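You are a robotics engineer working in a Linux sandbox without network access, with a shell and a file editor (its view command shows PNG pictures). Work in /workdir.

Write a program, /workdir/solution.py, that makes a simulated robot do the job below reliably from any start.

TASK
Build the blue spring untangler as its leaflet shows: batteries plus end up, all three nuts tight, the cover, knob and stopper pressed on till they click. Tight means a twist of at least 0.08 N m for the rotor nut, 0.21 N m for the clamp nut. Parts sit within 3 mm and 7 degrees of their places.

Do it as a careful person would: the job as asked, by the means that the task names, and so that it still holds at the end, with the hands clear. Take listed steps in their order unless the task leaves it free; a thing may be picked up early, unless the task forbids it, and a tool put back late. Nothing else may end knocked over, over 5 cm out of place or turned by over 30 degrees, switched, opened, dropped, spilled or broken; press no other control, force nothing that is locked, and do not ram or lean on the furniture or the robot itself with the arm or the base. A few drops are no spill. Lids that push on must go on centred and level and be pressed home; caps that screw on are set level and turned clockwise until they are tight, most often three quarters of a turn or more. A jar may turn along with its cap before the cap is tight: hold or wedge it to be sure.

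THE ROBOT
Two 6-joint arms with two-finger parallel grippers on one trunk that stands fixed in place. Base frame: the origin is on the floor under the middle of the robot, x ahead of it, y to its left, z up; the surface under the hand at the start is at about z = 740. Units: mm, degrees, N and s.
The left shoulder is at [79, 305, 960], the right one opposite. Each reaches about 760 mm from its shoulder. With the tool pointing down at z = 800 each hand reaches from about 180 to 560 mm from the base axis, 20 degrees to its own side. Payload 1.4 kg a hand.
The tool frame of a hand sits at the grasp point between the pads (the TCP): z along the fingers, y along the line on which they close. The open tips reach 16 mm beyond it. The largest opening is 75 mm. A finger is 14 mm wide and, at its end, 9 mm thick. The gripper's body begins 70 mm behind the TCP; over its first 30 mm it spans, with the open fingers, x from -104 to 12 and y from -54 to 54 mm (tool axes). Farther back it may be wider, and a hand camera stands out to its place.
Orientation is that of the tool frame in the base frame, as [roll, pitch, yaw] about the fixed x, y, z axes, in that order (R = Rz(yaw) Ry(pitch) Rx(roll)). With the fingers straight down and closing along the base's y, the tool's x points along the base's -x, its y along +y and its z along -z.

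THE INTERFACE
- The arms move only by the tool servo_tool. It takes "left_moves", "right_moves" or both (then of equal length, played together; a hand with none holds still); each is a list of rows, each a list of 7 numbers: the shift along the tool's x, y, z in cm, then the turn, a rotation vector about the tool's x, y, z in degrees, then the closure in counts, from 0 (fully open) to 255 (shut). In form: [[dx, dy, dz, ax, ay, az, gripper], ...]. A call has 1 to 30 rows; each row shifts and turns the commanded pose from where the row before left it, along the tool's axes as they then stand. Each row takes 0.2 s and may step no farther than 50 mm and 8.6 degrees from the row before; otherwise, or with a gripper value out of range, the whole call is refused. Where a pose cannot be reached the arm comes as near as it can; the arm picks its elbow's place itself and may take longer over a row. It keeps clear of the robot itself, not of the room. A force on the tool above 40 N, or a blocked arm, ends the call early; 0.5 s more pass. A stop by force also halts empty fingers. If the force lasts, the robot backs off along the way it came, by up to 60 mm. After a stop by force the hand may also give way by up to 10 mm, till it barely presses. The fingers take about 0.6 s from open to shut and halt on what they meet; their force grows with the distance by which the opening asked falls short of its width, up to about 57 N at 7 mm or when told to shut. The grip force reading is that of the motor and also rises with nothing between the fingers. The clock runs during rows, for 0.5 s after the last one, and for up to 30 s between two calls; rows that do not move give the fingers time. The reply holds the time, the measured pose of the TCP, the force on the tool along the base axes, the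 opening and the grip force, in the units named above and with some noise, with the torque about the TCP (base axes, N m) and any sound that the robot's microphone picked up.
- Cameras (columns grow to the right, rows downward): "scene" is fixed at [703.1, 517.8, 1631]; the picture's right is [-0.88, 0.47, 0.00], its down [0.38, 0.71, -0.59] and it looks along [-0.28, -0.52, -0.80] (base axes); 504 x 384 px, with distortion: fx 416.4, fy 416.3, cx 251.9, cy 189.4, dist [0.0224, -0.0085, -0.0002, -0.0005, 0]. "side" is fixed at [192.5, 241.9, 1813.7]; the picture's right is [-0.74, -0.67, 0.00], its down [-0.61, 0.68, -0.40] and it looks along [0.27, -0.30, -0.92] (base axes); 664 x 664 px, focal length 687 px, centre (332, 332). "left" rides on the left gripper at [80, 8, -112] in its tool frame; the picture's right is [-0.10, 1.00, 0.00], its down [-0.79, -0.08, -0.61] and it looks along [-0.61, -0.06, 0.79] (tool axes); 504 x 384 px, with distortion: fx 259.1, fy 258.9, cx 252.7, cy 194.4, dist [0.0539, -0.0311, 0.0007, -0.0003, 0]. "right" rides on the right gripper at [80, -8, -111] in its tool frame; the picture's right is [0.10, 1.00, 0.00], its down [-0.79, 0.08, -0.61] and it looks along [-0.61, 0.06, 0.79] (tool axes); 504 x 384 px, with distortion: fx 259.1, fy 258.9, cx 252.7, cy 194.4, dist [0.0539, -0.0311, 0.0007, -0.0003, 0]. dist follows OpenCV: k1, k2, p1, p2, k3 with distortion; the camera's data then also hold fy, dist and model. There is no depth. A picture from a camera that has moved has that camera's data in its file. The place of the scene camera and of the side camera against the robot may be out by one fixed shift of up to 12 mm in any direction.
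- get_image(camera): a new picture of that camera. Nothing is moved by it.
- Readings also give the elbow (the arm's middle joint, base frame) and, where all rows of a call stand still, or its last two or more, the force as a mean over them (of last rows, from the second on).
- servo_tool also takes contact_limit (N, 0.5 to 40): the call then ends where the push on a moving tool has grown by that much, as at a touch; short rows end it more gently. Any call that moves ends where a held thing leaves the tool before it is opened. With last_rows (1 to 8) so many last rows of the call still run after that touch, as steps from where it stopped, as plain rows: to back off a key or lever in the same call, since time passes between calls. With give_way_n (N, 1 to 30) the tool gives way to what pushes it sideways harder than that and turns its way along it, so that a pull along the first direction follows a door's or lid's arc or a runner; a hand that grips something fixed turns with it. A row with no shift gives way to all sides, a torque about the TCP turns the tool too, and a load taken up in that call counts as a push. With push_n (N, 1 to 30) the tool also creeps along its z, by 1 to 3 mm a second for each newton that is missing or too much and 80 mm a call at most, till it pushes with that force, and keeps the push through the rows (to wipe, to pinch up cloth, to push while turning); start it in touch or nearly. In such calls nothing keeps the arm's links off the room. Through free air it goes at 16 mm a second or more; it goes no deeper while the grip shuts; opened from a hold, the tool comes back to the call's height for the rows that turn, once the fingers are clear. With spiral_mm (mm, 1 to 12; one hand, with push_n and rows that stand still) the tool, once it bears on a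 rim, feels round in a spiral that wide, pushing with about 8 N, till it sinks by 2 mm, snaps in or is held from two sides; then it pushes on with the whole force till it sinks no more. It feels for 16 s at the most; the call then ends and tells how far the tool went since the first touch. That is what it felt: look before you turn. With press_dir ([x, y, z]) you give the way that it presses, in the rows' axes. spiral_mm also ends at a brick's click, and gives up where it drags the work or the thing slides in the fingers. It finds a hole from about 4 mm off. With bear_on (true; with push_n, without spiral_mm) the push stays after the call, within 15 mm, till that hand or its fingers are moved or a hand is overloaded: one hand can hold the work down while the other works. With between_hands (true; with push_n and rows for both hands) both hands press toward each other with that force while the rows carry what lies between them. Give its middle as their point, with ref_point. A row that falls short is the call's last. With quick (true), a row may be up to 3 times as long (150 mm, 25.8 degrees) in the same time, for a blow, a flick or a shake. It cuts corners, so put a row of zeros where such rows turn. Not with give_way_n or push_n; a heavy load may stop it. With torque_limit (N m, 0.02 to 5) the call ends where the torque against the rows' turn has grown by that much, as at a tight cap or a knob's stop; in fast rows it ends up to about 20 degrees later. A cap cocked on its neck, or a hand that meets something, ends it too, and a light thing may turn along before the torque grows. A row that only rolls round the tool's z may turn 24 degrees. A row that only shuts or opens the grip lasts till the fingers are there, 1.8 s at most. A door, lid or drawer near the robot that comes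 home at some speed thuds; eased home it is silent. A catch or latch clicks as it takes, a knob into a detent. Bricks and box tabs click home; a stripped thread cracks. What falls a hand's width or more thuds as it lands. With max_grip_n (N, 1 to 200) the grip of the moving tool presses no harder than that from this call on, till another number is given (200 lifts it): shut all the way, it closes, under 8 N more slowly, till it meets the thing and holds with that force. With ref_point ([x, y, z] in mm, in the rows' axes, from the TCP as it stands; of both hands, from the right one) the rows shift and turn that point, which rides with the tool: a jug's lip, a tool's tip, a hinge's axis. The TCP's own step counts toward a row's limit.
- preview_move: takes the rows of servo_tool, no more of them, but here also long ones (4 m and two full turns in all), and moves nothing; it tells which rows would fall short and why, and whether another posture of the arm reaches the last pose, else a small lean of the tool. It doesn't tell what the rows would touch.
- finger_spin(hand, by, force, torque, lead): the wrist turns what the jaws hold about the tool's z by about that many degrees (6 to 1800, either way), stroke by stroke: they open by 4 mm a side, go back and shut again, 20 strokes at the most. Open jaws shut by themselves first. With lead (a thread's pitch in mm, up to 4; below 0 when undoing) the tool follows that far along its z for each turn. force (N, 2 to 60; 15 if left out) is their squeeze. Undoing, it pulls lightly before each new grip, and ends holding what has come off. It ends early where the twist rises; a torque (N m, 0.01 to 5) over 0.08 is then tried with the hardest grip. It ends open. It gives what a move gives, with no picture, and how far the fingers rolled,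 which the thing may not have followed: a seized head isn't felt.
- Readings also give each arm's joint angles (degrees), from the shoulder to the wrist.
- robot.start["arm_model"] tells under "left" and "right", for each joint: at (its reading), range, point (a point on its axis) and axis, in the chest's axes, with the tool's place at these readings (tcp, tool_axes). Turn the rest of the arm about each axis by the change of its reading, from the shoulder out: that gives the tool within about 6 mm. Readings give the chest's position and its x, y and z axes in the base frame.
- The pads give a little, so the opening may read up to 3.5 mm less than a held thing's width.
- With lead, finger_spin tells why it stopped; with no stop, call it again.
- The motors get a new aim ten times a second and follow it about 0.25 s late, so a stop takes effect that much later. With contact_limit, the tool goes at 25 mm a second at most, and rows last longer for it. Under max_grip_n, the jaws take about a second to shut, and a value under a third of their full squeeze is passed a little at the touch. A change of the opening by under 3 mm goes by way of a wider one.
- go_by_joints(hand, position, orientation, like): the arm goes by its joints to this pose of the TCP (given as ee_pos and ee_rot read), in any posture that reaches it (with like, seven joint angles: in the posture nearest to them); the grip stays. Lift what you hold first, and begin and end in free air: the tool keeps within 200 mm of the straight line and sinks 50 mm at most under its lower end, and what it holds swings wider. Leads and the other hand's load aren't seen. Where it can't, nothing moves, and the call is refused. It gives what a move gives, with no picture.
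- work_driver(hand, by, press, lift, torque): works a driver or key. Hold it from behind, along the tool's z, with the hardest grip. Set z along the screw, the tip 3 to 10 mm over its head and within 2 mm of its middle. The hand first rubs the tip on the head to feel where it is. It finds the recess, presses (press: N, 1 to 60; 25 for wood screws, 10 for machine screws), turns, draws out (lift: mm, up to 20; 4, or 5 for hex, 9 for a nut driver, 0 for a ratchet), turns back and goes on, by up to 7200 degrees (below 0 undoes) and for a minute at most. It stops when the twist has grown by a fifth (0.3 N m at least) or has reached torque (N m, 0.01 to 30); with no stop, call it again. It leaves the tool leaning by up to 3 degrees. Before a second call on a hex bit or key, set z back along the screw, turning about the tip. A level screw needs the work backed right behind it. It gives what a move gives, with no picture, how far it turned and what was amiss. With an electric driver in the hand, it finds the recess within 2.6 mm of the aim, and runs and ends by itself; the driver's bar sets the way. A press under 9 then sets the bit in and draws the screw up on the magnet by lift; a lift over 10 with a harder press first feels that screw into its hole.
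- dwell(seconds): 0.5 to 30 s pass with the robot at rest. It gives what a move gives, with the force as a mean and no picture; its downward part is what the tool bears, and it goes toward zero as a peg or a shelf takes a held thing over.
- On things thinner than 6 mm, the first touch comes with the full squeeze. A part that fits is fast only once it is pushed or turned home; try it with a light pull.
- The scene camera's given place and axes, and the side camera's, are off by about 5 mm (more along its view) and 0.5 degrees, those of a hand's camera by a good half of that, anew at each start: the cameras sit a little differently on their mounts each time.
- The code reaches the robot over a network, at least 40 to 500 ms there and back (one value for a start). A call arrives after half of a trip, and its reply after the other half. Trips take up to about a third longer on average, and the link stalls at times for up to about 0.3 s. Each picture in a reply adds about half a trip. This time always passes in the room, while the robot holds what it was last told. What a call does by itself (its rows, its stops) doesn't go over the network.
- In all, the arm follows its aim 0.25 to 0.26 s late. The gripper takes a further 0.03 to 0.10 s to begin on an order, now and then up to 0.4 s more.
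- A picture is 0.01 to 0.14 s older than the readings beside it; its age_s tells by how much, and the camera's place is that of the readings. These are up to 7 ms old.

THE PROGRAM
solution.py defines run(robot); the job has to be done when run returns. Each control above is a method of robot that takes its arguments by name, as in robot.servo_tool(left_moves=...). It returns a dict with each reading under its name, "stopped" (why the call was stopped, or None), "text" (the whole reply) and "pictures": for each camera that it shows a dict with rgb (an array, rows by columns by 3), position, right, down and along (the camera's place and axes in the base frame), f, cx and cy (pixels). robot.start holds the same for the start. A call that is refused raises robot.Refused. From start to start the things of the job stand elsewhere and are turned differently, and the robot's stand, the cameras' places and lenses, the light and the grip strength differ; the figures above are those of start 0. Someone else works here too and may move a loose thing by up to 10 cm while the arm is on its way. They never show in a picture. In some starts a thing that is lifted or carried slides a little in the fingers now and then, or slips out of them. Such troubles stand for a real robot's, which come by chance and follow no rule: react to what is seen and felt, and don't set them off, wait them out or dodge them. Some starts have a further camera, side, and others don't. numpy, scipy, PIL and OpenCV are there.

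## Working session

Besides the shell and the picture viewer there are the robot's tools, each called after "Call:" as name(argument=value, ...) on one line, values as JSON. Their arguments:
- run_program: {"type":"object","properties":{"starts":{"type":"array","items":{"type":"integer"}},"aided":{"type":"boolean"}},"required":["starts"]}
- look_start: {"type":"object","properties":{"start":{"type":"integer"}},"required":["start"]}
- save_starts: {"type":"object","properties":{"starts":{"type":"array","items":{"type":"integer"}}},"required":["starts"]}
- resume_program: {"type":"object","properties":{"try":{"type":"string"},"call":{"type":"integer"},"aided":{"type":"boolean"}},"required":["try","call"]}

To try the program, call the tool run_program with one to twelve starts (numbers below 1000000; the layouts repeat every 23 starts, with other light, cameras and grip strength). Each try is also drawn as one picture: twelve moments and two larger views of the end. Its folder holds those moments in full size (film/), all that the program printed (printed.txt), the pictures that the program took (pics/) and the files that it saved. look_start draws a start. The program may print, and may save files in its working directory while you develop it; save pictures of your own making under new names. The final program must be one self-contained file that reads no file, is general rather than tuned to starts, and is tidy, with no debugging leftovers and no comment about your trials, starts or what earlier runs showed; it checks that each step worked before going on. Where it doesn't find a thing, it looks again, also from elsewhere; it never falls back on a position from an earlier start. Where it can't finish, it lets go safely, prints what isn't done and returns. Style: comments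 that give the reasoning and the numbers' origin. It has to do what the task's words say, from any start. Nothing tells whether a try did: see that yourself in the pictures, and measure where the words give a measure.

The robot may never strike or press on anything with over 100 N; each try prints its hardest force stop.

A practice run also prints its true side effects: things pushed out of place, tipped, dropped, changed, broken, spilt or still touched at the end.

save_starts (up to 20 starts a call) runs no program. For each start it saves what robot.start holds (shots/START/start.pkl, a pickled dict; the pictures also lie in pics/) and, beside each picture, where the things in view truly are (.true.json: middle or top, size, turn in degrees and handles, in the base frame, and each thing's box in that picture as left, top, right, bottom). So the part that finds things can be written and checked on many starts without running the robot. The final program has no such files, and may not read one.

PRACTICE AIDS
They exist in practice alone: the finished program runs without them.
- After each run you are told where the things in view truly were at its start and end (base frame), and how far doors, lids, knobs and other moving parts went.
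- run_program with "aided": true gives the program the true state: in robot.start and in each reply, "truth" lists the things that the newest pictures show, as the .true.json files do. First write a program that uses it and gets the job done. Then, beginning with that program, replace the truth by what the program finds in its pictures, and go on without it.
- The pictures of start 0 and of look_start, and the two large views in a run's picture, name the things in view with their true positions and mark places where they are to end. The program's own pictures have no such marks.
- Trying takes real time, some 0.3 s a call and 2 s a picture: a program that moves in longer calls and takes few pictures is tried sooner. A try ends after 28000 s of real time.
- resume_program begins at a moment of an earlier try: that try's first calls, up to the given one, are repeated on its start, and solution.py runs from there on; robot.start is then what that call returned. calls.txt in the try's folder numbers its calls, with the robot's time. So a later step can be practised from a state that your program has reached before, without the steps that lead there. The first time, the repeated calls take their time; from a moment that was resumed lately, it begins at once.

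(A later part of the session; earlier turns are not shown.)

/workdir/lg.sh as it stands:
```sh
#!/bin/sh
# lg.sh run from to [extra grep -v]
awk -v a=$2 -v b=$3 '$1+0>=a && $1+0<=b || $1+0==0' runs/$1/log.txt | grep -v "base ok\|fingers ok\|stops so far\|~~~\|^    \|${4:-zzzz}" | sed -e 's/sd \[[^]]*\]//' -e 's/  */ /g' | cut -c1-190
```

Call:
run_program(starts=[46,48,57,53,49,50,52,55,56], aided=true)

```text
start 46: the program ran to its end; ended at 747 s after 259 calls; force stops 0; side effects: tangle base is still touched; tangle rotor is still touched; picture: runs/014_start46/film.png
truly, at the start (base frame, mm): battery cell middle [569.0, 79.0, 765.0], turned -48.0 degrees; beater peg middle [530.0, -442.0, 756.0], turned 145.0 degrees; battery cell middle [513.0, 144.0, 765.0], turned 168.0 degrees; beater peg middle [587.0, -424.0, 756.0], turned 83.0 degrees; spacer ring middle [508.0, 216.0, 745.0], turned 103.0 degrees; beater rotor middle [367.0, 182.0, 748.0], turned 138.0 degrees; untangler drum middle [467.0, -480.0, 770.0], turned 150.0 degrees; outlet chute middle [296.0, -284.0, 754.0], turned -169.0 degrees; spring cup middle [431.0, 55.0, 759.0], turned 11.0 degrees; drum plate middle [555.0, -278.0, 744.0], turned -2.0 degrees; feed hopper middle [530.0, -334.0, 761.0], turned -129.0 degrees; battery cover middle [675.0, 185.0, 754.0], turned -142.0 degrees; speed knob middle [331.0, 103.0, 749.0], turned 79.0 degrees; rotor nut middle [723.0, -454.0, 749.0], turned -96.0 degrees; clamp nut middle [363.0, -127.0, 748.0], turned 13.0 degrees; clamp nut middle [275.0, -137.0, 748.0], turned 101.0 degrees
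truly, at the end (base frame, mm): battery cell middle [569.0, 79.0, 765.0], turned -48.0 degrees; beater peg middle [530.0, -442.0, 756.0], turned 145.0 degrees; battery cell middle [484.0, 55.0, 765.0], turned -175.0 degrees; beater peg middle [587.0, -424.0, 756.0], turned 83.0 degrees; spacer ring middle [534.0, -145.0, 801.0], turned 78.0 degrees; beater rotor middle [534.0, -145.0, 819.0], turned 90.0 degrees; untangler drum middle [467.0, -480.0, 770.0], turned 150.0 degrees; outlet chute middle [296.0, -284.0, 754.0], turned -169.0 degrees; spring cup middle [431.0, 55.0, 759.0], turned 11.0 degrees; drum plate middle [555.0, -278.0, 744.0], turned -2.0 degrees; feed hopper middle [530.0, -334.0, 761.0], turned -129.0 degrees; battery cover middle [675.0, 185.0, 754.0], turned -142.0 degrees; speed knob middle [331.0, 103.0, 749.0], turned 79.0 degrees; rotor nut middle [723.0, -454.0, 749.0], turned -96.0 degrees; clamp nut middle [363.0, -127.0, 748.0], turned 13.0 degrees; clamp nut middle [275.0, -137.0, 748.0], turned 101.0 degrees
the rotor does not go in
out of reach
the rotor does not go in
the rotor does not go in
Hopeless('too many')
cpu 137 259 94 MB 291

start 48: the program ran to its end; ended at 253 s after 89 calls; force stops 0; side effects: tangle rotor is still touched; picture: runs/014_start48/film.png
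truly, at the start (base frame, mm): battery cell middle [561.0, 133.0, 765.0], turned -85.0 degrees; beater peg middle [571.0, -413.0, 756.0], turned 75.0 degrees; battery cell middle [313.0, 110.0, 765.0], turned -9.0 degrees; beater peg middle [293.0, -452.0, 756.0], turned 176.0 degrees; spacer ring middle [368.0, -124.0, 745.0], turned -18.0 degrees; beater rotor middle [621.0, 231.0, 748.0], turned -85.0 degrees; untangler drum middle [709.0, -426.0, 770.0], turned -72.0 degrees; outlet chute middle [421.0, 51.0, 754.0], turned -68.0 degrees; spring cup middle [423.0, 153.0, 759.0], turned 35.0 degrees; drum plate middle [571.0, -289.0, 744.0], turned 89.0 degrees; feed hopper middle [326.0, -206.0, 761.0], turned 90.0 degrees; battery cover middle [562.0, 39.0, 754.0], turned -85.0 degrees; speed knob middle [302.0, -3.0, 749.0], turned -138.0 degrees; rotor nut middle [432.0, -458.0, 749.0], turned -135.0 degrees; clamp nut middle [365.0, 73.0, 748.0], turned -91.0 degrees; clamp nut middle [375.0, -5.0, 748.0], turned -35.0 degrees
truly, at the end (base frame, mm): battery cell middle [561.0, 133.0, 765.0], turned -85.0 degrees; beater peg middle [571.0, -413.0, 756.0], turned 75.0 degrees; battery cell middle [313.0, 110.0, 765.0], turned -9.0 degrees; beater peg middle [293.0, -452.0, 756.0], turned 176.0 degrees; spacer ring middle [529.0, -150.0, 801.0], turned -86.0 degrees; beater rotor middle [527.0, -147.0, 884.0], turned -90.0 degrees; untangler drum middle [709.0, -426.0, 770.0], turned -72.0 degrees; outlet chute middle [421.0, 51.0, 754.0], turned -68.0 degrees; spring cup middle [423.0, 153.0, 759.0], turned 35.0 degrees; drum plate middle [571.0, -289.0, 744.0], turned 89.0 degrees; feed hopper middle [326.0, -206.0, 761.0], turned 90.0 degrees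; battery cover middle [562.0, 39.0, 754.0], turned -85.0 degrees; speed knob middle [302.0, -3.0, 749.0], turned -138.0 degrees; rotor nut middle [432.0, -458.0, 749.0], turned -135.0 degrees; clamp nut middle [365.0, 73.0, 748.0], turned -91.0 degrees; clamp nut middle [375.0, -5.0, 748.0], turned -35.0 degrees
the rotor is not to be made out in the hand
out of reach
out of reach
out of reach
Hopeless('too many')
cpu 74 89 35 MB 325

start 57: the program ran to its end; ended at 891 s after 283 calls; force stops 0; side effects: none; picture: runs/014_start57/film.png
truly, at the start (base frame, mm): battery cell middle [584.0, 49.0, 765.0], turned -170.0 degrees; beater peg middle [626.0, -206.0, 756.0], turned -43.0 degrees; battery cell middle [531.0, 88.0, 765.0], turned 66.0 degrees; beater peg middle [503.0, -306.0, 756.0], turned -34.0 degrees; spacer ring middle [457.0, 215.0, 745.0], turned -32.0 degrees; beater rotor middle [525.0, 183.0, 748.0], turned 145.0 degrees; untangler drum middle [584.0, -386.0, 770.0], turned 106.0 degrees; outlet chute middle [407.0, -446.0, 754.0], turned -9.0 degrees; spring cup middle [418.0, 71.0, 759.0], turned 102.0 degrees; drum plate middle [578.0, -289.0, 744.0], turned 2.0 degrees; feed hopper middle [371.0, -294.0, 770.0], turned 116.0 degrees; battery cover middle [355.0, -124.0, 754.0], turned -15.0 degrees; speed knob middle [726.0, 212.0, 749.0], turned 10.0 degrees; rotor nut middle [515.0, -488.0, 749.0], turned -80.0 degrees; clamp nut middle [306.0, 25.0, 748.0], turned -24.0 degrees; clamp nut middle [297.0, -267.0, 748.0], turned 166.0 degrees
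truly, at the end (base frame, mm): battery cell middle [584.0, 49.0, 765.0], turned -170.0 degrees; beater peg middle [305.0, -34.0, 756.0], turned 1.0 degrees; battery cell middle [531.0, 88.0, 765.0], turned 66.0 degrees; beater peg middle [503.0, -306.0, 756.0], turned -34.0 degrees; spacer ring middle [534.0, -145.0, 801.0], turned -75.0 degrees; beater rotor middle [535.0, -145.0, 814.0], turned 91.0 degrees; untangler drum middle [584.0, -386.0, 770.0], turned 106.0 degrees; outlet chute middle [407.0, -446.0, 754.0], turned -9.0 degrees; spring cup middle [418.0, 71.0, 759.0], turned 102.0 degrees; drum plate middle [578.0, -289.0, 744.0], turned 2.0 degrees; feed hopper middle [371.0, -294.0, 770.0], turned 116.0 degrees; battery cover middle [355.0, -124.0, 754.0], turned -15.0 degrees; speed knob middle [726.0, 212.0, 749.0], turned 10.0 degrees; rotor nut middle [591.0, -212.0, 749.0], turned 3.0 degrees; clamp nut middle [306.0, 25.0, 748.0], turned -24.0 degrees; clamp nut middle [297.0, -267.0, 748.0], turned 166.0 degrees
the left arm does not get where it is sent
nut gone
the right arm does not get where it is sent
the rotor nut is not where it was
Hopeless('too many')
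cpu 276 283 103 MB 313

start 53: the program ran to its end; ended at 390 s after 139 calls; force stops 0; side effects: tangle base is still touched; picture: runs/014_start53/film.png
truly, at the start (base frame, mm): battery cell middle [673.0, 392.0, 765.0], turned 40.0 degrees; beater peg middle [280.0, 181.0, 756.0], turned 2.0 degrees; battery cell middle [558.0, 231.0, 765.0], turned -170.0 degrees; beater peg middle [587.0, -91.0, 756.0], turned 158.0 degrees; spacer ring middle [355.0, 330.0, 745.0], turned -20.0 degrees; beater rotor middle [449.0, 296.0, 748.0], turned 84.0 degrees; untangler drum middle [652.0, -199.0, 770.0], turned 113.0 degrees; outlet chute middle [313.0, -3.0, 754.0], turned 106.0 degrees; spring cup middle [587.0, 318.0, 759.0], turned -33.0 degrees; drum plate middle [541.0, -215.0, 744.0], turned -94.0 degrees; feed hopper middle [377.0, -260.0, 761.0], turned -176.0 degrees; battery cover middle [463.0, 385.0, 754.0], turned -136.0 degrees; speed knob middle [625.0, 86.0, 749.0], turned 146.0 degrees; rotor nut middle [308.0, 46.0, 749.0], turned 36.0 degrees; clamp nut middle [362.0, 212.0, 748.0], turned 104.0 degrees; clamp nut middle [328.0, 159.0, 748.0], turned -15.0 degrees
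truly, at the end (base frame, mm): battery cell middle [673.0, 392.0, 765.0], turned 40.0 degrees; beater peg middle [280.0, 181.0, 756.0], turned 2.0 degrees; battery cell middle [558.0, 231.0, 765.0], turned -170.0 degrees; beater peg middle [587.0, -91.0, 756.0], turned 158.0 degrees; spacer ring middle [532.0, 54.0, 801.0], turned 28.0 degrees; beater rotor middle [532.0, 54.0, 814.0], turned 89.0 degrees; untangler drum middle [652.0, -199.0, 770.0], turned 113.0 degrees; outlet chute middle [313.0, -3.0, 754.0], turned 106.0 degrees; spring cup middle [587.0, 318.0, 759.0], turned -33.0 degrees; drum plate middle [541.0, -215.0, 744.0], turned -94.0 degrees; feed hopper middle [377.0, -260.0, 761.0], turned -176.0 degrees; battery cover middle [463.0, 385.0, 754.0], turned -136.0 degrees; speed knob middle [625.0, 86.0, 749.0], turned 146.0 degrees; rotor nut middle [308.0, 46.0, 749.0], turned 36.0 degrees; clamp nut middle [362.0, 212.0, 748.0], turned 104.0 degrees; clamp nut middle [328.0, 159.0, 748.0], turned -15.0 degrees
out of reach
the left arm does not get where it is sent
the left arm does not get where it is sent
the left arm does not get where it is sent
Hopeless('too many')
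cpu 98 139 49 MB 290

start 49: the program ran to its end; ended at 880 s after 288 calls; force stops 0; side effects: tangle chute is still touched; picture: runs/014_start49/film.png
truly, at the start (base frame, mm): battery cell middle [565.0, 294.0, 765.0], turned 125.0 degrees; beater peg middle [368.0, 89.0, 756.0], turned -174.0 degrees; battery cell middle [727.0, 306.0, 765.0], turned 84.0 degrees; beater peg middle [337.0, -291.0, 756.0], turned 64.0 degrees; spacer ring middle [516.0, 213.0, 745.0], turned -5.0 degrees; beater rotor middle [524.0, 360.0, 748.0], turned 55.0 degrees; untangler drum middle [593.0, -128.0, 770.0], turned -175.0 degrees; outlet chute middle [291.0, -201.0, 754.0], turned 135.0 degrees; spring cup middle [460.0, 181.0, 759.0], turned 94.0 degrees; drum plate middle [558.0, -242.0, 744.0], turned -97.0 degrees; feed hopper middle [535.0, -342.0, 761.0], turned 91.0 degrees; battery cover middle [606.0, 201.0, 754.0], turned -38.0 degrees; speed knob middle [677.0, 328.0, 749.0], turned -163.0 degrees; rotor nut middle [346.0, -63.0, 749.0], turned -29.0 degrees; clamp nut middle [626.0, -9.0, 748.0], turned 67.0 degrees; clamp nut middle [313.0, 182.0, 748.0], turned -68.0 degrees
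truly, at the end (base frame, mm): battery cell middle [565.0, 294.0, 765.0], turned 125.0 degrees; beater peg middle [368.0, 89.0, 756.0], turned -174.0 degrees; battery cell middle [727.0, 306.0, 765.0], turned 84.0 degrees; beater peg middle [337.0, -291.0, 756.0], turned 64.0 degrees; spacer ring middle [516.0, 213.0, 745.0], turned -5.0 degrees; beater rotor middle [524.0, 360.0, 748.0], turned 55.0 degrees; untangler drum middle [534.0, 4.0, 826.0], turned -90.0 degrees; outlet chute middle [502.0, -5.0, 856.0], turned -89.0 degrees; spring cup middle [445.0, 5.0, 769.0], turned 90.0 degrees; drum plate middle [558.0, -242.0, 744.0], turned -97.0 degrees; feed hopper middle [535.0, -342.0, 761.0], turned 91.0 degrees; battery cover middle [606.0, 201.0, 754.0], turned -38.0 degrees; speed knob middle [677.0, 328.0, 749.0], turned -163.0 degrees; rotor nut middle [346.0, -63.0, 749.0], turned -29.0 degrees; clamp nut middle [626.0, -9.0, 748.0], turned 67.0 degrees; clamp nut middle [313.0, 182.0, 748.0], turned -68.0 degrees
the cup does not go in
the cup does not go in
the drum is not where it was
the left arm does not get where it is sent
Hopeless('too many')
cpu 174 288 105 MB 327

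start 50: the program ran to its end; ended at 393 s after 131 calls; force stops 0; side effects: none; picture: runs/014_start50/film.png
truly, at the start (base frame, mm): battery cell middle [442.0, 278.0, 765.0], turned 30.0 degrees; beater peg middle [634.0, -251.0, 756.0], turned 61.0 degrees; battery cell middle [569.0, 259.0, 765.0], turned 178.0 degrees; beater peg middle [602.0, -128.0, 765.0], turned 125.0 degrees; spacer ring middle [687.0, 367.0, 745.0], turned -161.0 degrees; beater rotor middle [343.0, 339.0, 748.0], turned -66.0 degrees; untangler drum middle [548.0, -226.0, 770.0], turned 60.0 degrees; outlet chute middle [292.0, -145.0, 754.0], turned -170.0 degrees; spring cup middle [569.0, 421.0, 759.0], turned -164.0 degrees; drum plate middle [566.0, -128.0, 744.0], turned 13.0 degrees; feed hopper middle [377.0, -266.0, 761.0], turned -91.0 degrees; battery cover middle [336.0, 52.0, 754.0], turned -177.0 degrees; speed knob middle [366.0, 203.0, 749.0], turned 169.0 degrees; rotor nut middle [355.0, 142.0, 749.0], turned 177.0 degrees; clamp nut middle [585.0, 350.0, 748.0], turned -103.0 degrees; clamp nut middle [301.0, -78.0, 748.0], turned -129.0 degrees
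truly, at the end (base frame, mm): battery cell middle [456.0, 334.0, 765.0], turned 48.0 degrees; beater peg middle [634.0, -251.0, 756.0], turned 61.0 degrees; battery cell middle [569.0, 259.0, 765.0], turned 178.0 degrees; beater peg middle [602.0, -128.0, 765.0], turned 125.0 degrees; spacer ring middle [687.0, 367.0, 745.0], turned -161.0 degrees; beater rotor middle [343.0, 339.0, 748.0], turned -66.0 degrees; untangler drum middle [548.0, -226.0, 770.0], turned 60.0 degrees; outlet chute middle [292.0, -145.0, 754.0], turned -170.0 degrees; spring cup middle [428.0, 262.0, 759.0], turned 91.0 degrees; drum plate middle [566.0, -128.0, 744.0], turned 13.0 degrees; feed hopper middle [377.0, -266.0, 761.0], turned -91.0 degrees; battery cover middle [336.0, 52.0, 754.0], turned -177.0 degrees; speed knob middle [366.0, 203.0, 749.0], turned 169.0 degrees; rotor nut middle [355.0, 142.0, 749.0], turned 177.0 degrees; clamp nut middle [585.0, 350.0, 748.0], turned -103.0 degrees; clamp nut middle [301.0, -78.0, 748.0], turned -129.0 degrees
the cup is not where it was
the cup is not where it was
the cup is not to be made out in the hand
the cup is not where it was
Hopeless('too many')
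cpu 123 131 49 MB 345

start 52: the program ran to its end; ended at 724 s after 255 calls; force stops 0; side effects: none; picture: runs/014_start52/film.png
truly, at the start (base frame, mm): battery cell middle [516.0, 422.0, 765.0], turned -54.0 degrees; beater peg middle [447.0, -36.0, 756.0], turned 15.0 degrees; battery cell middle [503.0, 243.0, 765.0], turned -78.0 degrees; beater peg middle [390.0, 100.0, 756.0], turned -45.0 degrees; spacer ring middle [328.0, 301.0, 745.0], turned 125.0 degrees; beater rotor middle [713.0, 370.0, 748.0], turned 178.0 degrees; untangler drum middle [448.0, -247.0, 770.0], turned 69.0 degrees; outlet chute middle [302.0, -246.0, 754.0], turned -151.0 degrees; spring cup middle [424.0, 329.0, 759.0], turned 3.0 degrees; drum plate middle [691.0, -281.0, 744.0], turned -98.0 degrees; feed hopper middle [548.0, -89.0, 761.0], turned -98.0 degrees; battery cover middle [345.0, 178.0, 754.0], turned -122.0 degrees; speed knob middle [304.0, -28.0, 749.0], turned -147.0 degrees; rotor nut middle [676.0, -177.0, 749.0], turned 169.0 degrees; clamp nut middle [556.0, 260.0, 748.0], turned 75.0 degrees; clamp nut middle [359.0, 3.0, 748.0], turned -88.0 degrees
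truly, at the end (base frame, mm): battery cell middle [516.0, 422.0, 765.0], turned -54.0 degrees; beater peg middle [447.0, -36.0, 756.0], turned 15.0 degrees; battery cell middle [503.0, 243.0, 765.0], turned -78.0 degrees; beater peg middle [390.0, 100.0, 756.0], turned -45.0 degrees; spacer ring middle [328.0, 301.0, 745.0], turned 125.0 degrees; beater rotor middle [713.0, 370.0, 748.0], turned 178.0 degrees; untangler drum middle [448.0, -247.0, 770.0], turned 69.0 degrees; outlet chute middle [302.0, -246.0, 754.0], turned -151.0 degrees; spring cup middle [444.0, 55.0, 769.0], turned 90.0 degrees; drum plate middle [691.0, -281.0, 744.0], turned -98.0 degrees; feed hopper middle [548.0, -89.0, 761.0], turned -98.0 degrees; battery cover middle [345.0, 178.0, 754.0], turned -122.0 degrees; speed knob middle [304.0, -28.0, 749.0], turned -147.0 degrees; rotor nut middle [676.0, -177.0, 749.0], turned 169.0 degrees; clamp nut middle [556.0, 260.0, 748.0], turned 75.0 degrees; clamp nut middle [359.0, 3.0, 748.0], turned -88.0 degrees
the cup does not go in
the cup does not go in
the cup does not go in
the cup is not to be seen in its place
Hopeless('too many')
cpu 134 255 90 MB 307

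start 55: the program ran to its end; ended at 763 s after 254 calls; force stops 0; side effects: tangle base is still touched; tangle cup is still touched; picture: runs/014_start55/film.png
truly, at the start (base frame, mm): battery cell middle [328.0, 108.0, 765.0], turned 101.0 degrees; beater peg middle [323.0, 211.0, 756.0], turned 89.0 degrees; battery cell middle [452.0, 330.0, 765.0], turned 87.0 degrees; beater peg middle [544.0, -48.0, 756.0], turned 158.0 degrees; spacer ring middle [379.0, 227.0, 745.0], turned 109.0 degrees; beater rotor middle [667.0, 399.0, 748.0], turned -108.0 degrees; untangler drum middle [658.0, -175.0, 770.0], turned 109.0 degrees; outlet chute middle [414.0, -179.0, 763.0], turned -86.0 degrees; spring cup middle [381.0, 329.0, 759.0], turned -114.0 degrees; drum plate middle [629.0, -278.0, 744.0], turned -174.0 degrees; feed hopper middle [548.0, -116.0, 761.0], turned -98.0 degrees; battery cover middle [552.0, 406.0, 754.0], turned -170.0 degrees; speed knob middle [533.0, 241.0, 749.0], turned -131.0 degrees; rotor nut middle [372.0, 119.0, 749.0], turned -168.0 degrees; clamp nut middle [366.0, 20.0, 748.0], turned 75.0 degrees; clamp nut middle [390.0, -232.0, 748.0], turned -7.0 degrees
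truly, at the end (base frame, mm): battery cell middle [328.0, 108.0, 765.0], turned 101.0 degrees; beater peg middle [323.0, 211.0, 756.0], turned 89.0 degrees; battery cell middle [452.0, 330.0, 765.0], turned 87.0 degrees; beater peg middle [544.0, -48.0, 756.0], turned 158.0 degrees; spacer ring middle [379.0, 227.0, 745.0], turned 109.0 degrees; beater rotor middle [667.0, 399.0, 748.0], turned -108.0 degrees; untangler drum middle [658.0, -175.0, 770.0], turned 109.0 degrees; outlet chute middle [414.0, -179.0, 763.0], turned -86.0 degrees; spring cup middle [444.0, 52.0, 776.0], turned -91.0 degrees; drum plate middle [629.0, -278.0, 744.0], turned -174.0 degrees; feed hopper middle [548.0, -116.0, 761.0], turned -98.0 degrees; battery cover middle [552.0, 406.0, 754.0], turned -170.0 degrees; speed knob middle [533.0, 241.0, 749.0], turned -131.0 degrees; rotor nut middle [372.0, 119.0, 749.0], turned -168.0 degrees; clamp nut middle [366.0, 20.0, 748.0], turned 75.0 degrees; clamp nut middle [390.0, -232.0, 748.0], turned -7.0 degrees
the cup does not go in
the cup does not go in
the cup does not go in
the cup does not go in
Hopeless('too many')
cpu 141 254 94 MB 325

start 56: the program ran to its end; ended at 1171 s after 423 calls; force stops 0; side effects: tangle nut1 is still touched; picture: runs/014_start56/film.png
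truly, at the start (base frame, mm): battery cell middle [558.0, 131.0, 765.0], turned -36.0 degrees; beater peg middle [614.0, -436.0, 756.0], turned -112.0 degrees; battery cell middle [593.0, 191.0, 765.0], turned -99.0 degrees; beater peg middle [464.0, -180.0, 756.0], turned 78.0 degrees; spacer ring middle [311.0, 218.0, 745.0], turned -64.0 degrees; beater rotor middle [412.0, 188.0, 748.0], turned -146.0 degrees; untangler drum middle [646.0, -326.0, 770.0], turned 51.0 degrees; outlet chute middle [458.0, -398.0, 754.0], turned -82.0 degrees; spring cup middle [403.0, 111.0, 759.0], turned -5.0 degrees; drum plate middle [570.0, -239.0, 744.0], turned 0.0 degrees; feed hopper middle [504.0, -205.0, 758.0], turned 62.0 degrees; battery cover middle [345.0, -31.0, 754.0], turned 32.0 degrees; speed knob middle [494.0, 176.0, 749.0], turned -125.0 degrees; rotor nut middle [354.0, -121.0, 749.0], turned -109.0 degrees; clamp nut middle [291.0, -217.0, 748.0], turned -137.0 degrees; clamp nut middle [350.0, 43.0, 748.0], turned -16.0 degrees
truly, at the end (base frame, mm): battery cell middle [558.0, 131.0, 765.0], turned -36.0 degrees; beater peg middle [614.0, -436.0, 756.0], turned -112.0 degrees; battery cell middle [593.0, 191.0, 765.0], turned -99.0 degrees; beater peg middle [464.0, -180.0, 756.0], turned 78.0 degrees; spacer ring middle [311.0, 218.0, 745.0], turned -64.0 degrees; beater rotor middle [412.0, 188.0, 748.0], turned -146.0 degrees; untangler drum middle [534.0, -95.0, 826.0], turned -90.0 degrees; outlet chute middle [485.0, -95.0, 810.0], turned -90.0 degrees; spring cup middle [445.0, -95.0, 769.0], turned 90.0 degrees; drum plate middle [536.0, -95.0, 860.0], turned 90.0 degrees; feed hopper middle [504.0, -205.0, 758.0], turned 62.0 degrees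; battery cover middle [345.0, -31.0, 754.0], turned 32.0 degrees; speed knob middle [494.0, 176.0, 749.0], turned -125.0 degrees; rotor nut middle [354.0, -121.0, 749.0], turned -109.0 degrees; clamp nut middle [291.0, -217.0, 748.0], turned -137.0 degrees; clamp nut middle [535.0, -50.0, 881.0], turned -104.0 degrees
the cup is not where it was
the cup is not to be made out in the hand
the cup is not to be made out in the hand
the right arm was stopped: it would meet the robot
Hopeless('too many')
cpu 249 423 152 MB 293
```

```bash
cd /workdir; n=$(grep "STEP 5" runs/014_start46/log.txt | awk '{print $1}'); ./lg.sh 014_start46 $n 135 "settle\|prove\|travel\|park" | cut -c1-165
```

```text
 0 0s survey
 0 0s calibrate left 
 58 175s l part ok sh 0.76 pr 0.74 n 58 d 204 dx [-0.1 -0.9 0.6 -0.5 -0.9 0. ] -> [-1. -0.2 56. ] lean 1.4 yaw -20.5 | err [ 0.3 -0.7 -0.1] true tilt 0 yaw 168
 58 175s STEP 5 rotor cpu 56
 58 175s do rotor
 58 175s inspect rotor
 63 200s plan rotor rotor rotor right cost 6 47/43>-1/43 open 62/56 tcp [-6. 0. 19.] final True cpu 72
 63 200s take rotor 
 65 210s r part ok sh 0.94 pr 0.89 n 287 d 169 dx [ 0.2 1.8 3.5 0.7 -0.5 -0.9] -> [-172.9 330.4 0.8] lean 0.5 yaw 47.3 | err [-4.4 2.9 0.7] true tilt 0 yaw -132
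 67 214s r part ok sh 0.88 pr 0.84 n 280 d 158 dx [ 0.2 -1.4 1. 0.1 -0.1 0.2] -> [-172.8 330.5 1. ] lean 0.6 yaw 47.5 | err [-4.4 2.9 0.9] true tilt 0 yaw -132
 72 224s r part ok sh 0.89 pr 0.76 n 270 d 151 dx [-0.1 0.4 0.7 0.1 -0.1 0.1] -> [-172.8 330.6 1. ] lean 0.7 yaw 47.6 | err [-4.4 3.1 0.9] true tilt 0 yaw -132
 73 226s grip 0.0 30.0 w 44.4 force 27.1
 75 230s r part ok sh 0.76 pr 0.72 n 249 d 151 dx [ 0.1 0. 0.3 0.3 0. -0. ] -> [-172.8 328.3 43.4] lean 0.6 yaw 47.8 | err [-4.3 2.7 2.3] true tilt 1 yaw -132
 75 230s insert rotor 
 77 240s watch 
 78 249s align 3.0
 79 249s l part ok sh 0.99 pr 0.95 n 67 d 290 dx [-1.3 0.1 0.6 -0.1 0.3 -0. ] -> [ -1.3 -0.5 173.5] lean 0.1 yaw -0.1 | err [1.1 0. 0.4] true tilt 0 yaw -180
 80 249s r part ok sh 0.75 pr 0.66 n 255 d 150 dx [ 0.2 -0. -0.7 0. 0.2 0. ] -> [ -2. -1.2 173.3] lean 0.2 yaw 0.3 | err [ 0.5 -0.7 0.2] true tilt 0 yaw -180
 81 254s align 1.8
 82 254s l part ok sh 0.89 pr 0.79 n 63 d 298 dx [ 0.6 -0.4 -0.2 -0. 0. -0.1] -> [ 0.6 0.6 95.1] lean 0.1 yaw -0.1 | err [1. 0.1 0. ] true tilt 1 yaw -180
 83 254s r part ok sh 0.75 pr 0.69 n 251 d 150 dx [ 0.1 -0. -0.2 0. -0.1 0. ] -> [ 0.3 -0.5 94.8] lean 0.2 yaw -0.2 | err [ 0.7 -1. -0.3] true tilt 1 yaw -180
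 85 260s align 1.5
 86 260s l part ok sh 0.70 pr 0.64 n 77 d 303 dx [ 0.1 0.4 -0.3 -0. 0. 0.1] -> [ 1. -0.5 81.3] lean 0.1 yaw 0.0 | err [ 1.4 -0. 0.2] true tilt 0 yaw -169
 87 260s r part BAD sh 0.58 pr 0.53 n 253 d 151 dx [-0. -0. -0.4 -0.3 -0.1 0.3] -> [ 0.6 -1.1 81.4] lean 0.1 yaw -0.1 | err [ 1. -0.6 0.3] true tilt 0 yaw -169
 87 260s r part BAD sh 0.62 pr 0.57 n 252 d 151 dx [ 0.4 -0.2 -0.6 -1. -0.2 0.7] -> [ 0.6 -1.1 81.4] lean 0.1 yaw -0.1 | err [ 1. -0.6 0.3] true tilt 0 yaw -169
 88 265s bear [-0.9 -0.5 73.5] lean 0.1 yaw -0.0 w 44.1 F [1.9, 0.5, 2.2]
 90 278s bear [-1.2 -0.5 72.5] lean 0.3 yaw -0.1 w 44.1 F [-1.3, -1.5, 0.3]
 91 280s align 1.5
 92 280s l part ok sh 0.84 pr 0.79 n 71 d 302 dx [ 0.4 0.6 0.3 -0.1 0.1 0.3] -> [-0.6 0.5 80.1] lean 0.4 yaw 0.1 | err [ 1.8 1. -0. ] true tilt 1 yaw -170
 93 280s r part BAD sh 0.64 pr 0.57 n 253 d 150 dx [ 0. -0.2 -0.3 -0.9 -0.2 0.7] -> [-1.5 -1.1 80. ] lean 0.4 yaw -0.1 | err [ 1. -0.6 -0.1] true tilt 1 yaw -170
 93 280s r part ok sh 0.66 pr 0.61 n 256 d 151 dx [ 0.4 -0.1 -0.4 -1.1 -0.3 0.9] -> [-1.1 -1.3 79.6] lean 1.1 yaw 0.8 | err [ 1.3 -0.6 -0.5] true tilt 1 yaw -170
 95 284s l part ok sh 0.75 pr 0.69 n 73 d 302 dx [-0.6 0.1 0.3 0.1 0.1 0.1] -> [ 0.2 -0. 80.9] lean 0.3 yaw 0.2 | err [ 0.6 -0.5 -0.2] true tilt 1 yaw -170
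 96 284s r part ok sh 0.67 pr 0.61 n 253 d 151 dx [ 0.1 0. -0.1 -0.1 -0. 0.6] -> [-0.2 -0. 81.1] lean 0.3 yaw 0.7 | err [ 0.1 -0.5 -0. ] true tilt 1 yaw -170
 97 288s bear [-1.5 0.7 72.9] lean 0.4 yaw 0.1 w 44.0 F [-0.4, -0.3, 1.6]
 99 301s bear [-1.7 1.4 72.1] lean 0.3 yaw 0.2 w 44.0 F [-0.1, 1.1, 3.3]
 100 303s align 1.5
 101 303s l part ok sh 0.85 pr 0.79 n 78 d 302 dx [-0.2 0.5 0. 0.1 -0. 0.1] -> [-0.5 -0.1 78.3] lean 0.1 yaw 0.1 | err [ 0.9 -0.6 0.2] true tilt 2 yaw -171
 102 303s r part ok sh 0.71 pr 0.65 n 252 d 150 dx [ 0. 0. -0.1 -0.1 0. 0.4] -> [-1.1 -0.1 78.4] lean 0.1 yaw 0.6 | err [ 0.3 -0.6 0.3] true tilt 2 yaw -171
 103 308s bear [-2.1 1. 73. ] lean 0.6 yaw 0.2 w 44.0 F [0.4, 0.4, 0.7]
 105 320s bear [-1.8 1.3 72.4] lean 0.3 yaw 0.1 w 44.0 F [-2.1, 0.0, 2.7]
 106 323s align 1.5
 107 323s l part ok sh 0.69 pr 0.64 n 75 d 301 dx [-0.2 0.2 0.2 0. -0. 0.1] -> [-0.2 -0.5 80.1] lean 0.1 yaw 0.1 | err [ 1.2 -1. 0. ] true tilt 1 yaw -171
 108 323s r part ok sh 0.70 pr 0.63 n 250 d 150 dx [ 0.1 -0. -0.1 -0. -0. 0.4] -> [-0.9 -0.3 80.4] lean 0.1 yaw 0.5 | err [ 0.5 -0.8 0.3] true tilt 1 yaw -171
 109 328s bear [-2.1 1.2 73.1] lean 0.5 yaw 0.6 w 44.0 F [-0.1, -0.2, 1.5]
 111 340s bear [-1.9 0.4 72.9] lean 0.7 yaw 0.1 w 44.0 F [-1.9, 0.8, 1.1]
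 111 340s SETBACK the rotor does not go in
 111 340s recover
 114 348s put_away
 116 352s r part ok sh 0.74 pr 0.66 n 250 d 150 dx [ 0. 0. -0. -0. -0. 0.3] -> [ -2.3 -0.6 166.4] lean 0.5 yaw 0.6 | err [ 1.2 -0.1 0.3] true tilt 2 yaw -172
 116 352s set_down 58.0
 116 352s SETBACK out of reach
 116 352s recover
 119 356s put_away
 121 360s r part ok sh 0.70 pr 0.63 n 253 d 150 dx [ 0.1 -0. -0. 0. 0. 0.3] -> [ -0.6 -0.5 213.1] lean 0.5 yaw 0.6 | err [ 0.9 -0.1 -0. ] true tilt 2 yaw -172
 121 360s set_down 58.0
 124 368s r part ok sh 0.71 pr 0.66 n 252 d 151 dx [ 0.2 -0. -0.1 -0. 0.1 0.3] -> [-91.1 340.9 46.3] lean 0.2 yaw 59.9 | err [-4.7 1.4 2.2] true tilt 1 yaw -113
 126 373s bear [-91.2 339.7 1.2] lean 0.3 yaw 60.1 w 44.0 F [-2.2, -3.8, 1.8]
 126 373s let_go 58.0
 128 375s grip 58.0 w 57.8 force 0.0
 132 388s inspect rotor
 File "solution.py", line 2101, in build
 File "solution.py", line 2272, in do2
 File "solution.py", line 2157, in g
 File "solution.py", line 2094, in do
 File "solution.py", line 2079, in persist
 File "solution.py", line 2275, in recover2
<run_path>.Hopeless: too many
```

```bash
cd /workdir && for s in 48 53; do n=$(grep "SETBACK" runs/014_start$s/log.txt | head -1| awk '{print $1}'); ./lg.sh 014_start$s $((n-9)) $((n+9)) "prove\|park" | cut -c1-165; echo; done
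```

```text
 0 0s survey
 0 0s calibrate left 
 71 217s settle calls 2 miss 1.2 sag [ 0. -4. 3. 1. 2. 1.]
 72 217s l part ok sh 0.77 pr 0.62 n 266 d 147 dx [-0.4 1. -0.3 0. 0.3 -0. ] -> [ 82.5 384.6 -0.2] lean 0.6 yaw -173.5 | err [-3.1 8.1 -0.3] true tilt 0 yaw 5
 73 220s grip 0.0 30.0 w 44.0 force 27.3
 74 223s settle calls 1 miss 4.5 sag [-1. -4. 0. -1. 2. 1.]
 75 223s l part ok sh 0.65 pr 0.58 n 257 d 145 dx [ 1.4 -0.3 0.3 -0.4 0. -0.3] -> [ 77.5 387.6 40.8] lean 0.4 yaw -173.9 | err [-5.1 8.1 -0.3] true tilt 1 yaw 6
 75 223s l part BAD sh 0.65 pr 0.56 n 272 d 136 dx [ 9.1 -1. 0.8 -0. -3.7 -0.3] -> [ 77.5 387.6 40.8] lean 0.4 yaw -173.9 | err [-5.1 8.1 -0.3] true tilt 1 yaw 6
 75 223s insert rotor 
 78 239s settle calls 2 miss 2.8 sag [ -1. 3. -12. 10. 1. 2.]
 78 239s travel left [-49.7 66.8 27.5 41.8 27.4 30.5] miss 2.8
 78 239s watch 
 78 239s align 3.0
 80 239s l part BAD sh 0.64 pr 0.57 n 253 d 145 dx [ 0.1 -0.1 0.1 -0. -0.4 -0.1] -> [ -1.5 2.1 142.5] lean 0.5 yaw 179.8 | err [5.9 4.5 0.4] true tilt 1 yaw 0
 80 239s l part BAD sh 0.63 pr 0.56 n 251 d 145 dx [ 0.1 -0.1 0.1 -0.1 -0.4 -0.1] -> [ -1.5 2.1 142.5] lean 0.5 yaw 179.8 | err [5.9 4.5 0.4] true tilt 1 yaw 0
 80 239s SETBACK the rotor is not to be made out in the hand
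 80 239s recover
 83 247s put_away
 83 247s SETBACK out of reach
 83 247s recover
 86 250s put_away
 86 250s SETBACK out of reach
 86 250s recover
 89 253s put_away
 89 253s SETBACK out of reach
 89 253s LL DONE')
 File "solution.py", line 2101, in build
 File "solution.py", line 2272, in do2
 File "solution.py", line 2157, in g
 File "solution.py", line 2094, in do
 File "solution.py", line 2079, in persist
 File "solution.py", line 2275, in recover2
<run_path>.Hopeless: too many


 0 0s survey
 0 0s calibrate left 
 98 271s l part ok sh 0.71 pr 0.63 n 248 d 144 dx [-0.1 0.2 0.2 0. -0.1 0. ] -> [ 0.4 2.2 82. ] lean 0.0 yaw 0.0 | err [ 2.8 0.7 -0.1] true tilt 1 yaw 179
 100 277s settle calls 2 miss 1.3 sag [ -1. -9. 12. -10. 1. 0.]
 102 277s l part ok sh 0.70 pr 0.61 n 248 d 144 dx [-0.1 0.1 0.1 -0. 0. 0. ] -> [ 0.6 1.6 77.5] lean 0.1 yaw 0.1 | err [3. 1.1 0.4] true tilt 1 yaw 179
 103 282s bear [-1.2 -0.5 67.6] lean 0.3 yaw -0.0 w 43.1 F [-6.7, 2.8, -0.7]
 104 284s bear [-0.1 -0.1 65.9] lean 0.2 yaw -0.2 w 43.1 F [-2.7, 1.8, -0.4]
 104 284s let_go 61.5
 106 286s grip 61.5 w 61.8 force 0.0
 106 286s SETBACK out of reach
 106 286s recover
 111 296s plan rotor rotor rotor left cost 7 -0/49>-0/49 open 56/56 tcp [-7. 0. 18.] final True cpu 82
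 111 296s take rotor 
 112 308s settle calls 1 miss 0.5 sag [-0. -1. 1. -1. 1. 1.]
 112 308s travel left [-33. 29.8 89.2 17.5 23.1 21.4] miss 0.5
 113 308s l part ok sh 1.00 pr 0.98 n 45 d 190 dx [0.3 0.3 0.1 0.1 0.2 0.2] -> [ 0. 0.1 66.2] lean 0.4 yaw -0.1 | err [3.4 0.6 0.1] true tilt 0 yaw 179
 File "solution.py", line 2101, in build
 File "solution.py", line 2272, in do2
 File "solution.py", line 2157, in g
 File "solution.py", line 2094, in do
 File "solution.py", line 2079, in persist
 File "solution.py", line 2275, in recover2
<run_path>.Hopeless: too many
```

```bash
cd /workdir && cat sh.py; ls runs/014_start46/fits | head -50 | tr '\n' ' '; python3 sh.py 4 'runs/014_start46/fits/007[25]_part*' 'runs/014_start46/fits/008[2367]_part*' 'runs/014_start48/fits/00{72,75,80}_part*' runs/014_start48/fits/0072_part.jpg runs/014_start48/fits/0075_part.jpg runs/014_start48/fits/0080_part.jpg 'runs/014_start53/fits/009[78]_part*'
```

```text
import sys,cv2,glob,numpy as np
fs=[f for a in sys.argv[2:] for f in sorted(glob.glob(a))];n=int(sys.argv[1]);ims=[cv2.imread(f) for f in fs]
S=min(1560//n,max(max(i.shape[:2]) for i in ims))
ims=[cv2.resize(i,None,fx=S/max(i.shape[:2]),fy=S/max(i.shape[:2]),interpolation=cv2.INTER_AREA) if max(i.shape[:2])>S else i for i in ims]
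for f,i in zip(fs,ims): cv2.putText(i,f.split('/')[-1][:-4],(2,12),0,.45,(255,255,0))
h=max(i.shape[0] for i in ims);w=max(i.shape[1] for i in ims)
ims=[cv2.copyMakeBorder(i,0,h-i.shape[0],0,w-i.shape[1],0) for i in ims];ims+=[ims[0]*0]*(-len(ims)%n)
cv2.imwrite('/workdir/v/a.png',np.vstack([np.hstack(ims[i:i+n]) for i in range(0,len(ims),n)]))
0003_base.jpg 0003_fingers.jpg 0005_base.jpg 0005_fingers.jpg 0007_base.jpg 0007_fingers.jpg 0009_base.jpg 0009_fingers.jpg 0013_base.jpg 0013_fingers.jpg 0015_base.jpg 0015_fingers.jpg 0017_base.jpg 0017_fingers.jpg 0019_base.jpg 0019_fingers.jpg 0021_base.jpg 0025_base.jpg 0031_part.jpg 0033_part.jpg 0036_part.jpg 0039_part.jpg 0043_part.jpg 0044_part.jpg 0046_part.jpg 0047_part.jpg 0049_part.jpg 0050_part.jpg 0057_part.jpg 0058_part.jpg 0065_part.jpg 0067_part.jpg 0072_part.jpg 0075_part.jpg 0079_part.jpg 0080_part.jpg 0082_part.jpg 0083_part.jpg 0086_part.jpg 0087_part.jpg 0092_part.jpg 0093_part.jpg 0095_part.jpg 0096_part.jpg 0101_part.jpg 0102_part.jpg 0107_part.jpg 0108_part.jpg 0116_part.jpg 0121_part.jpg 
```

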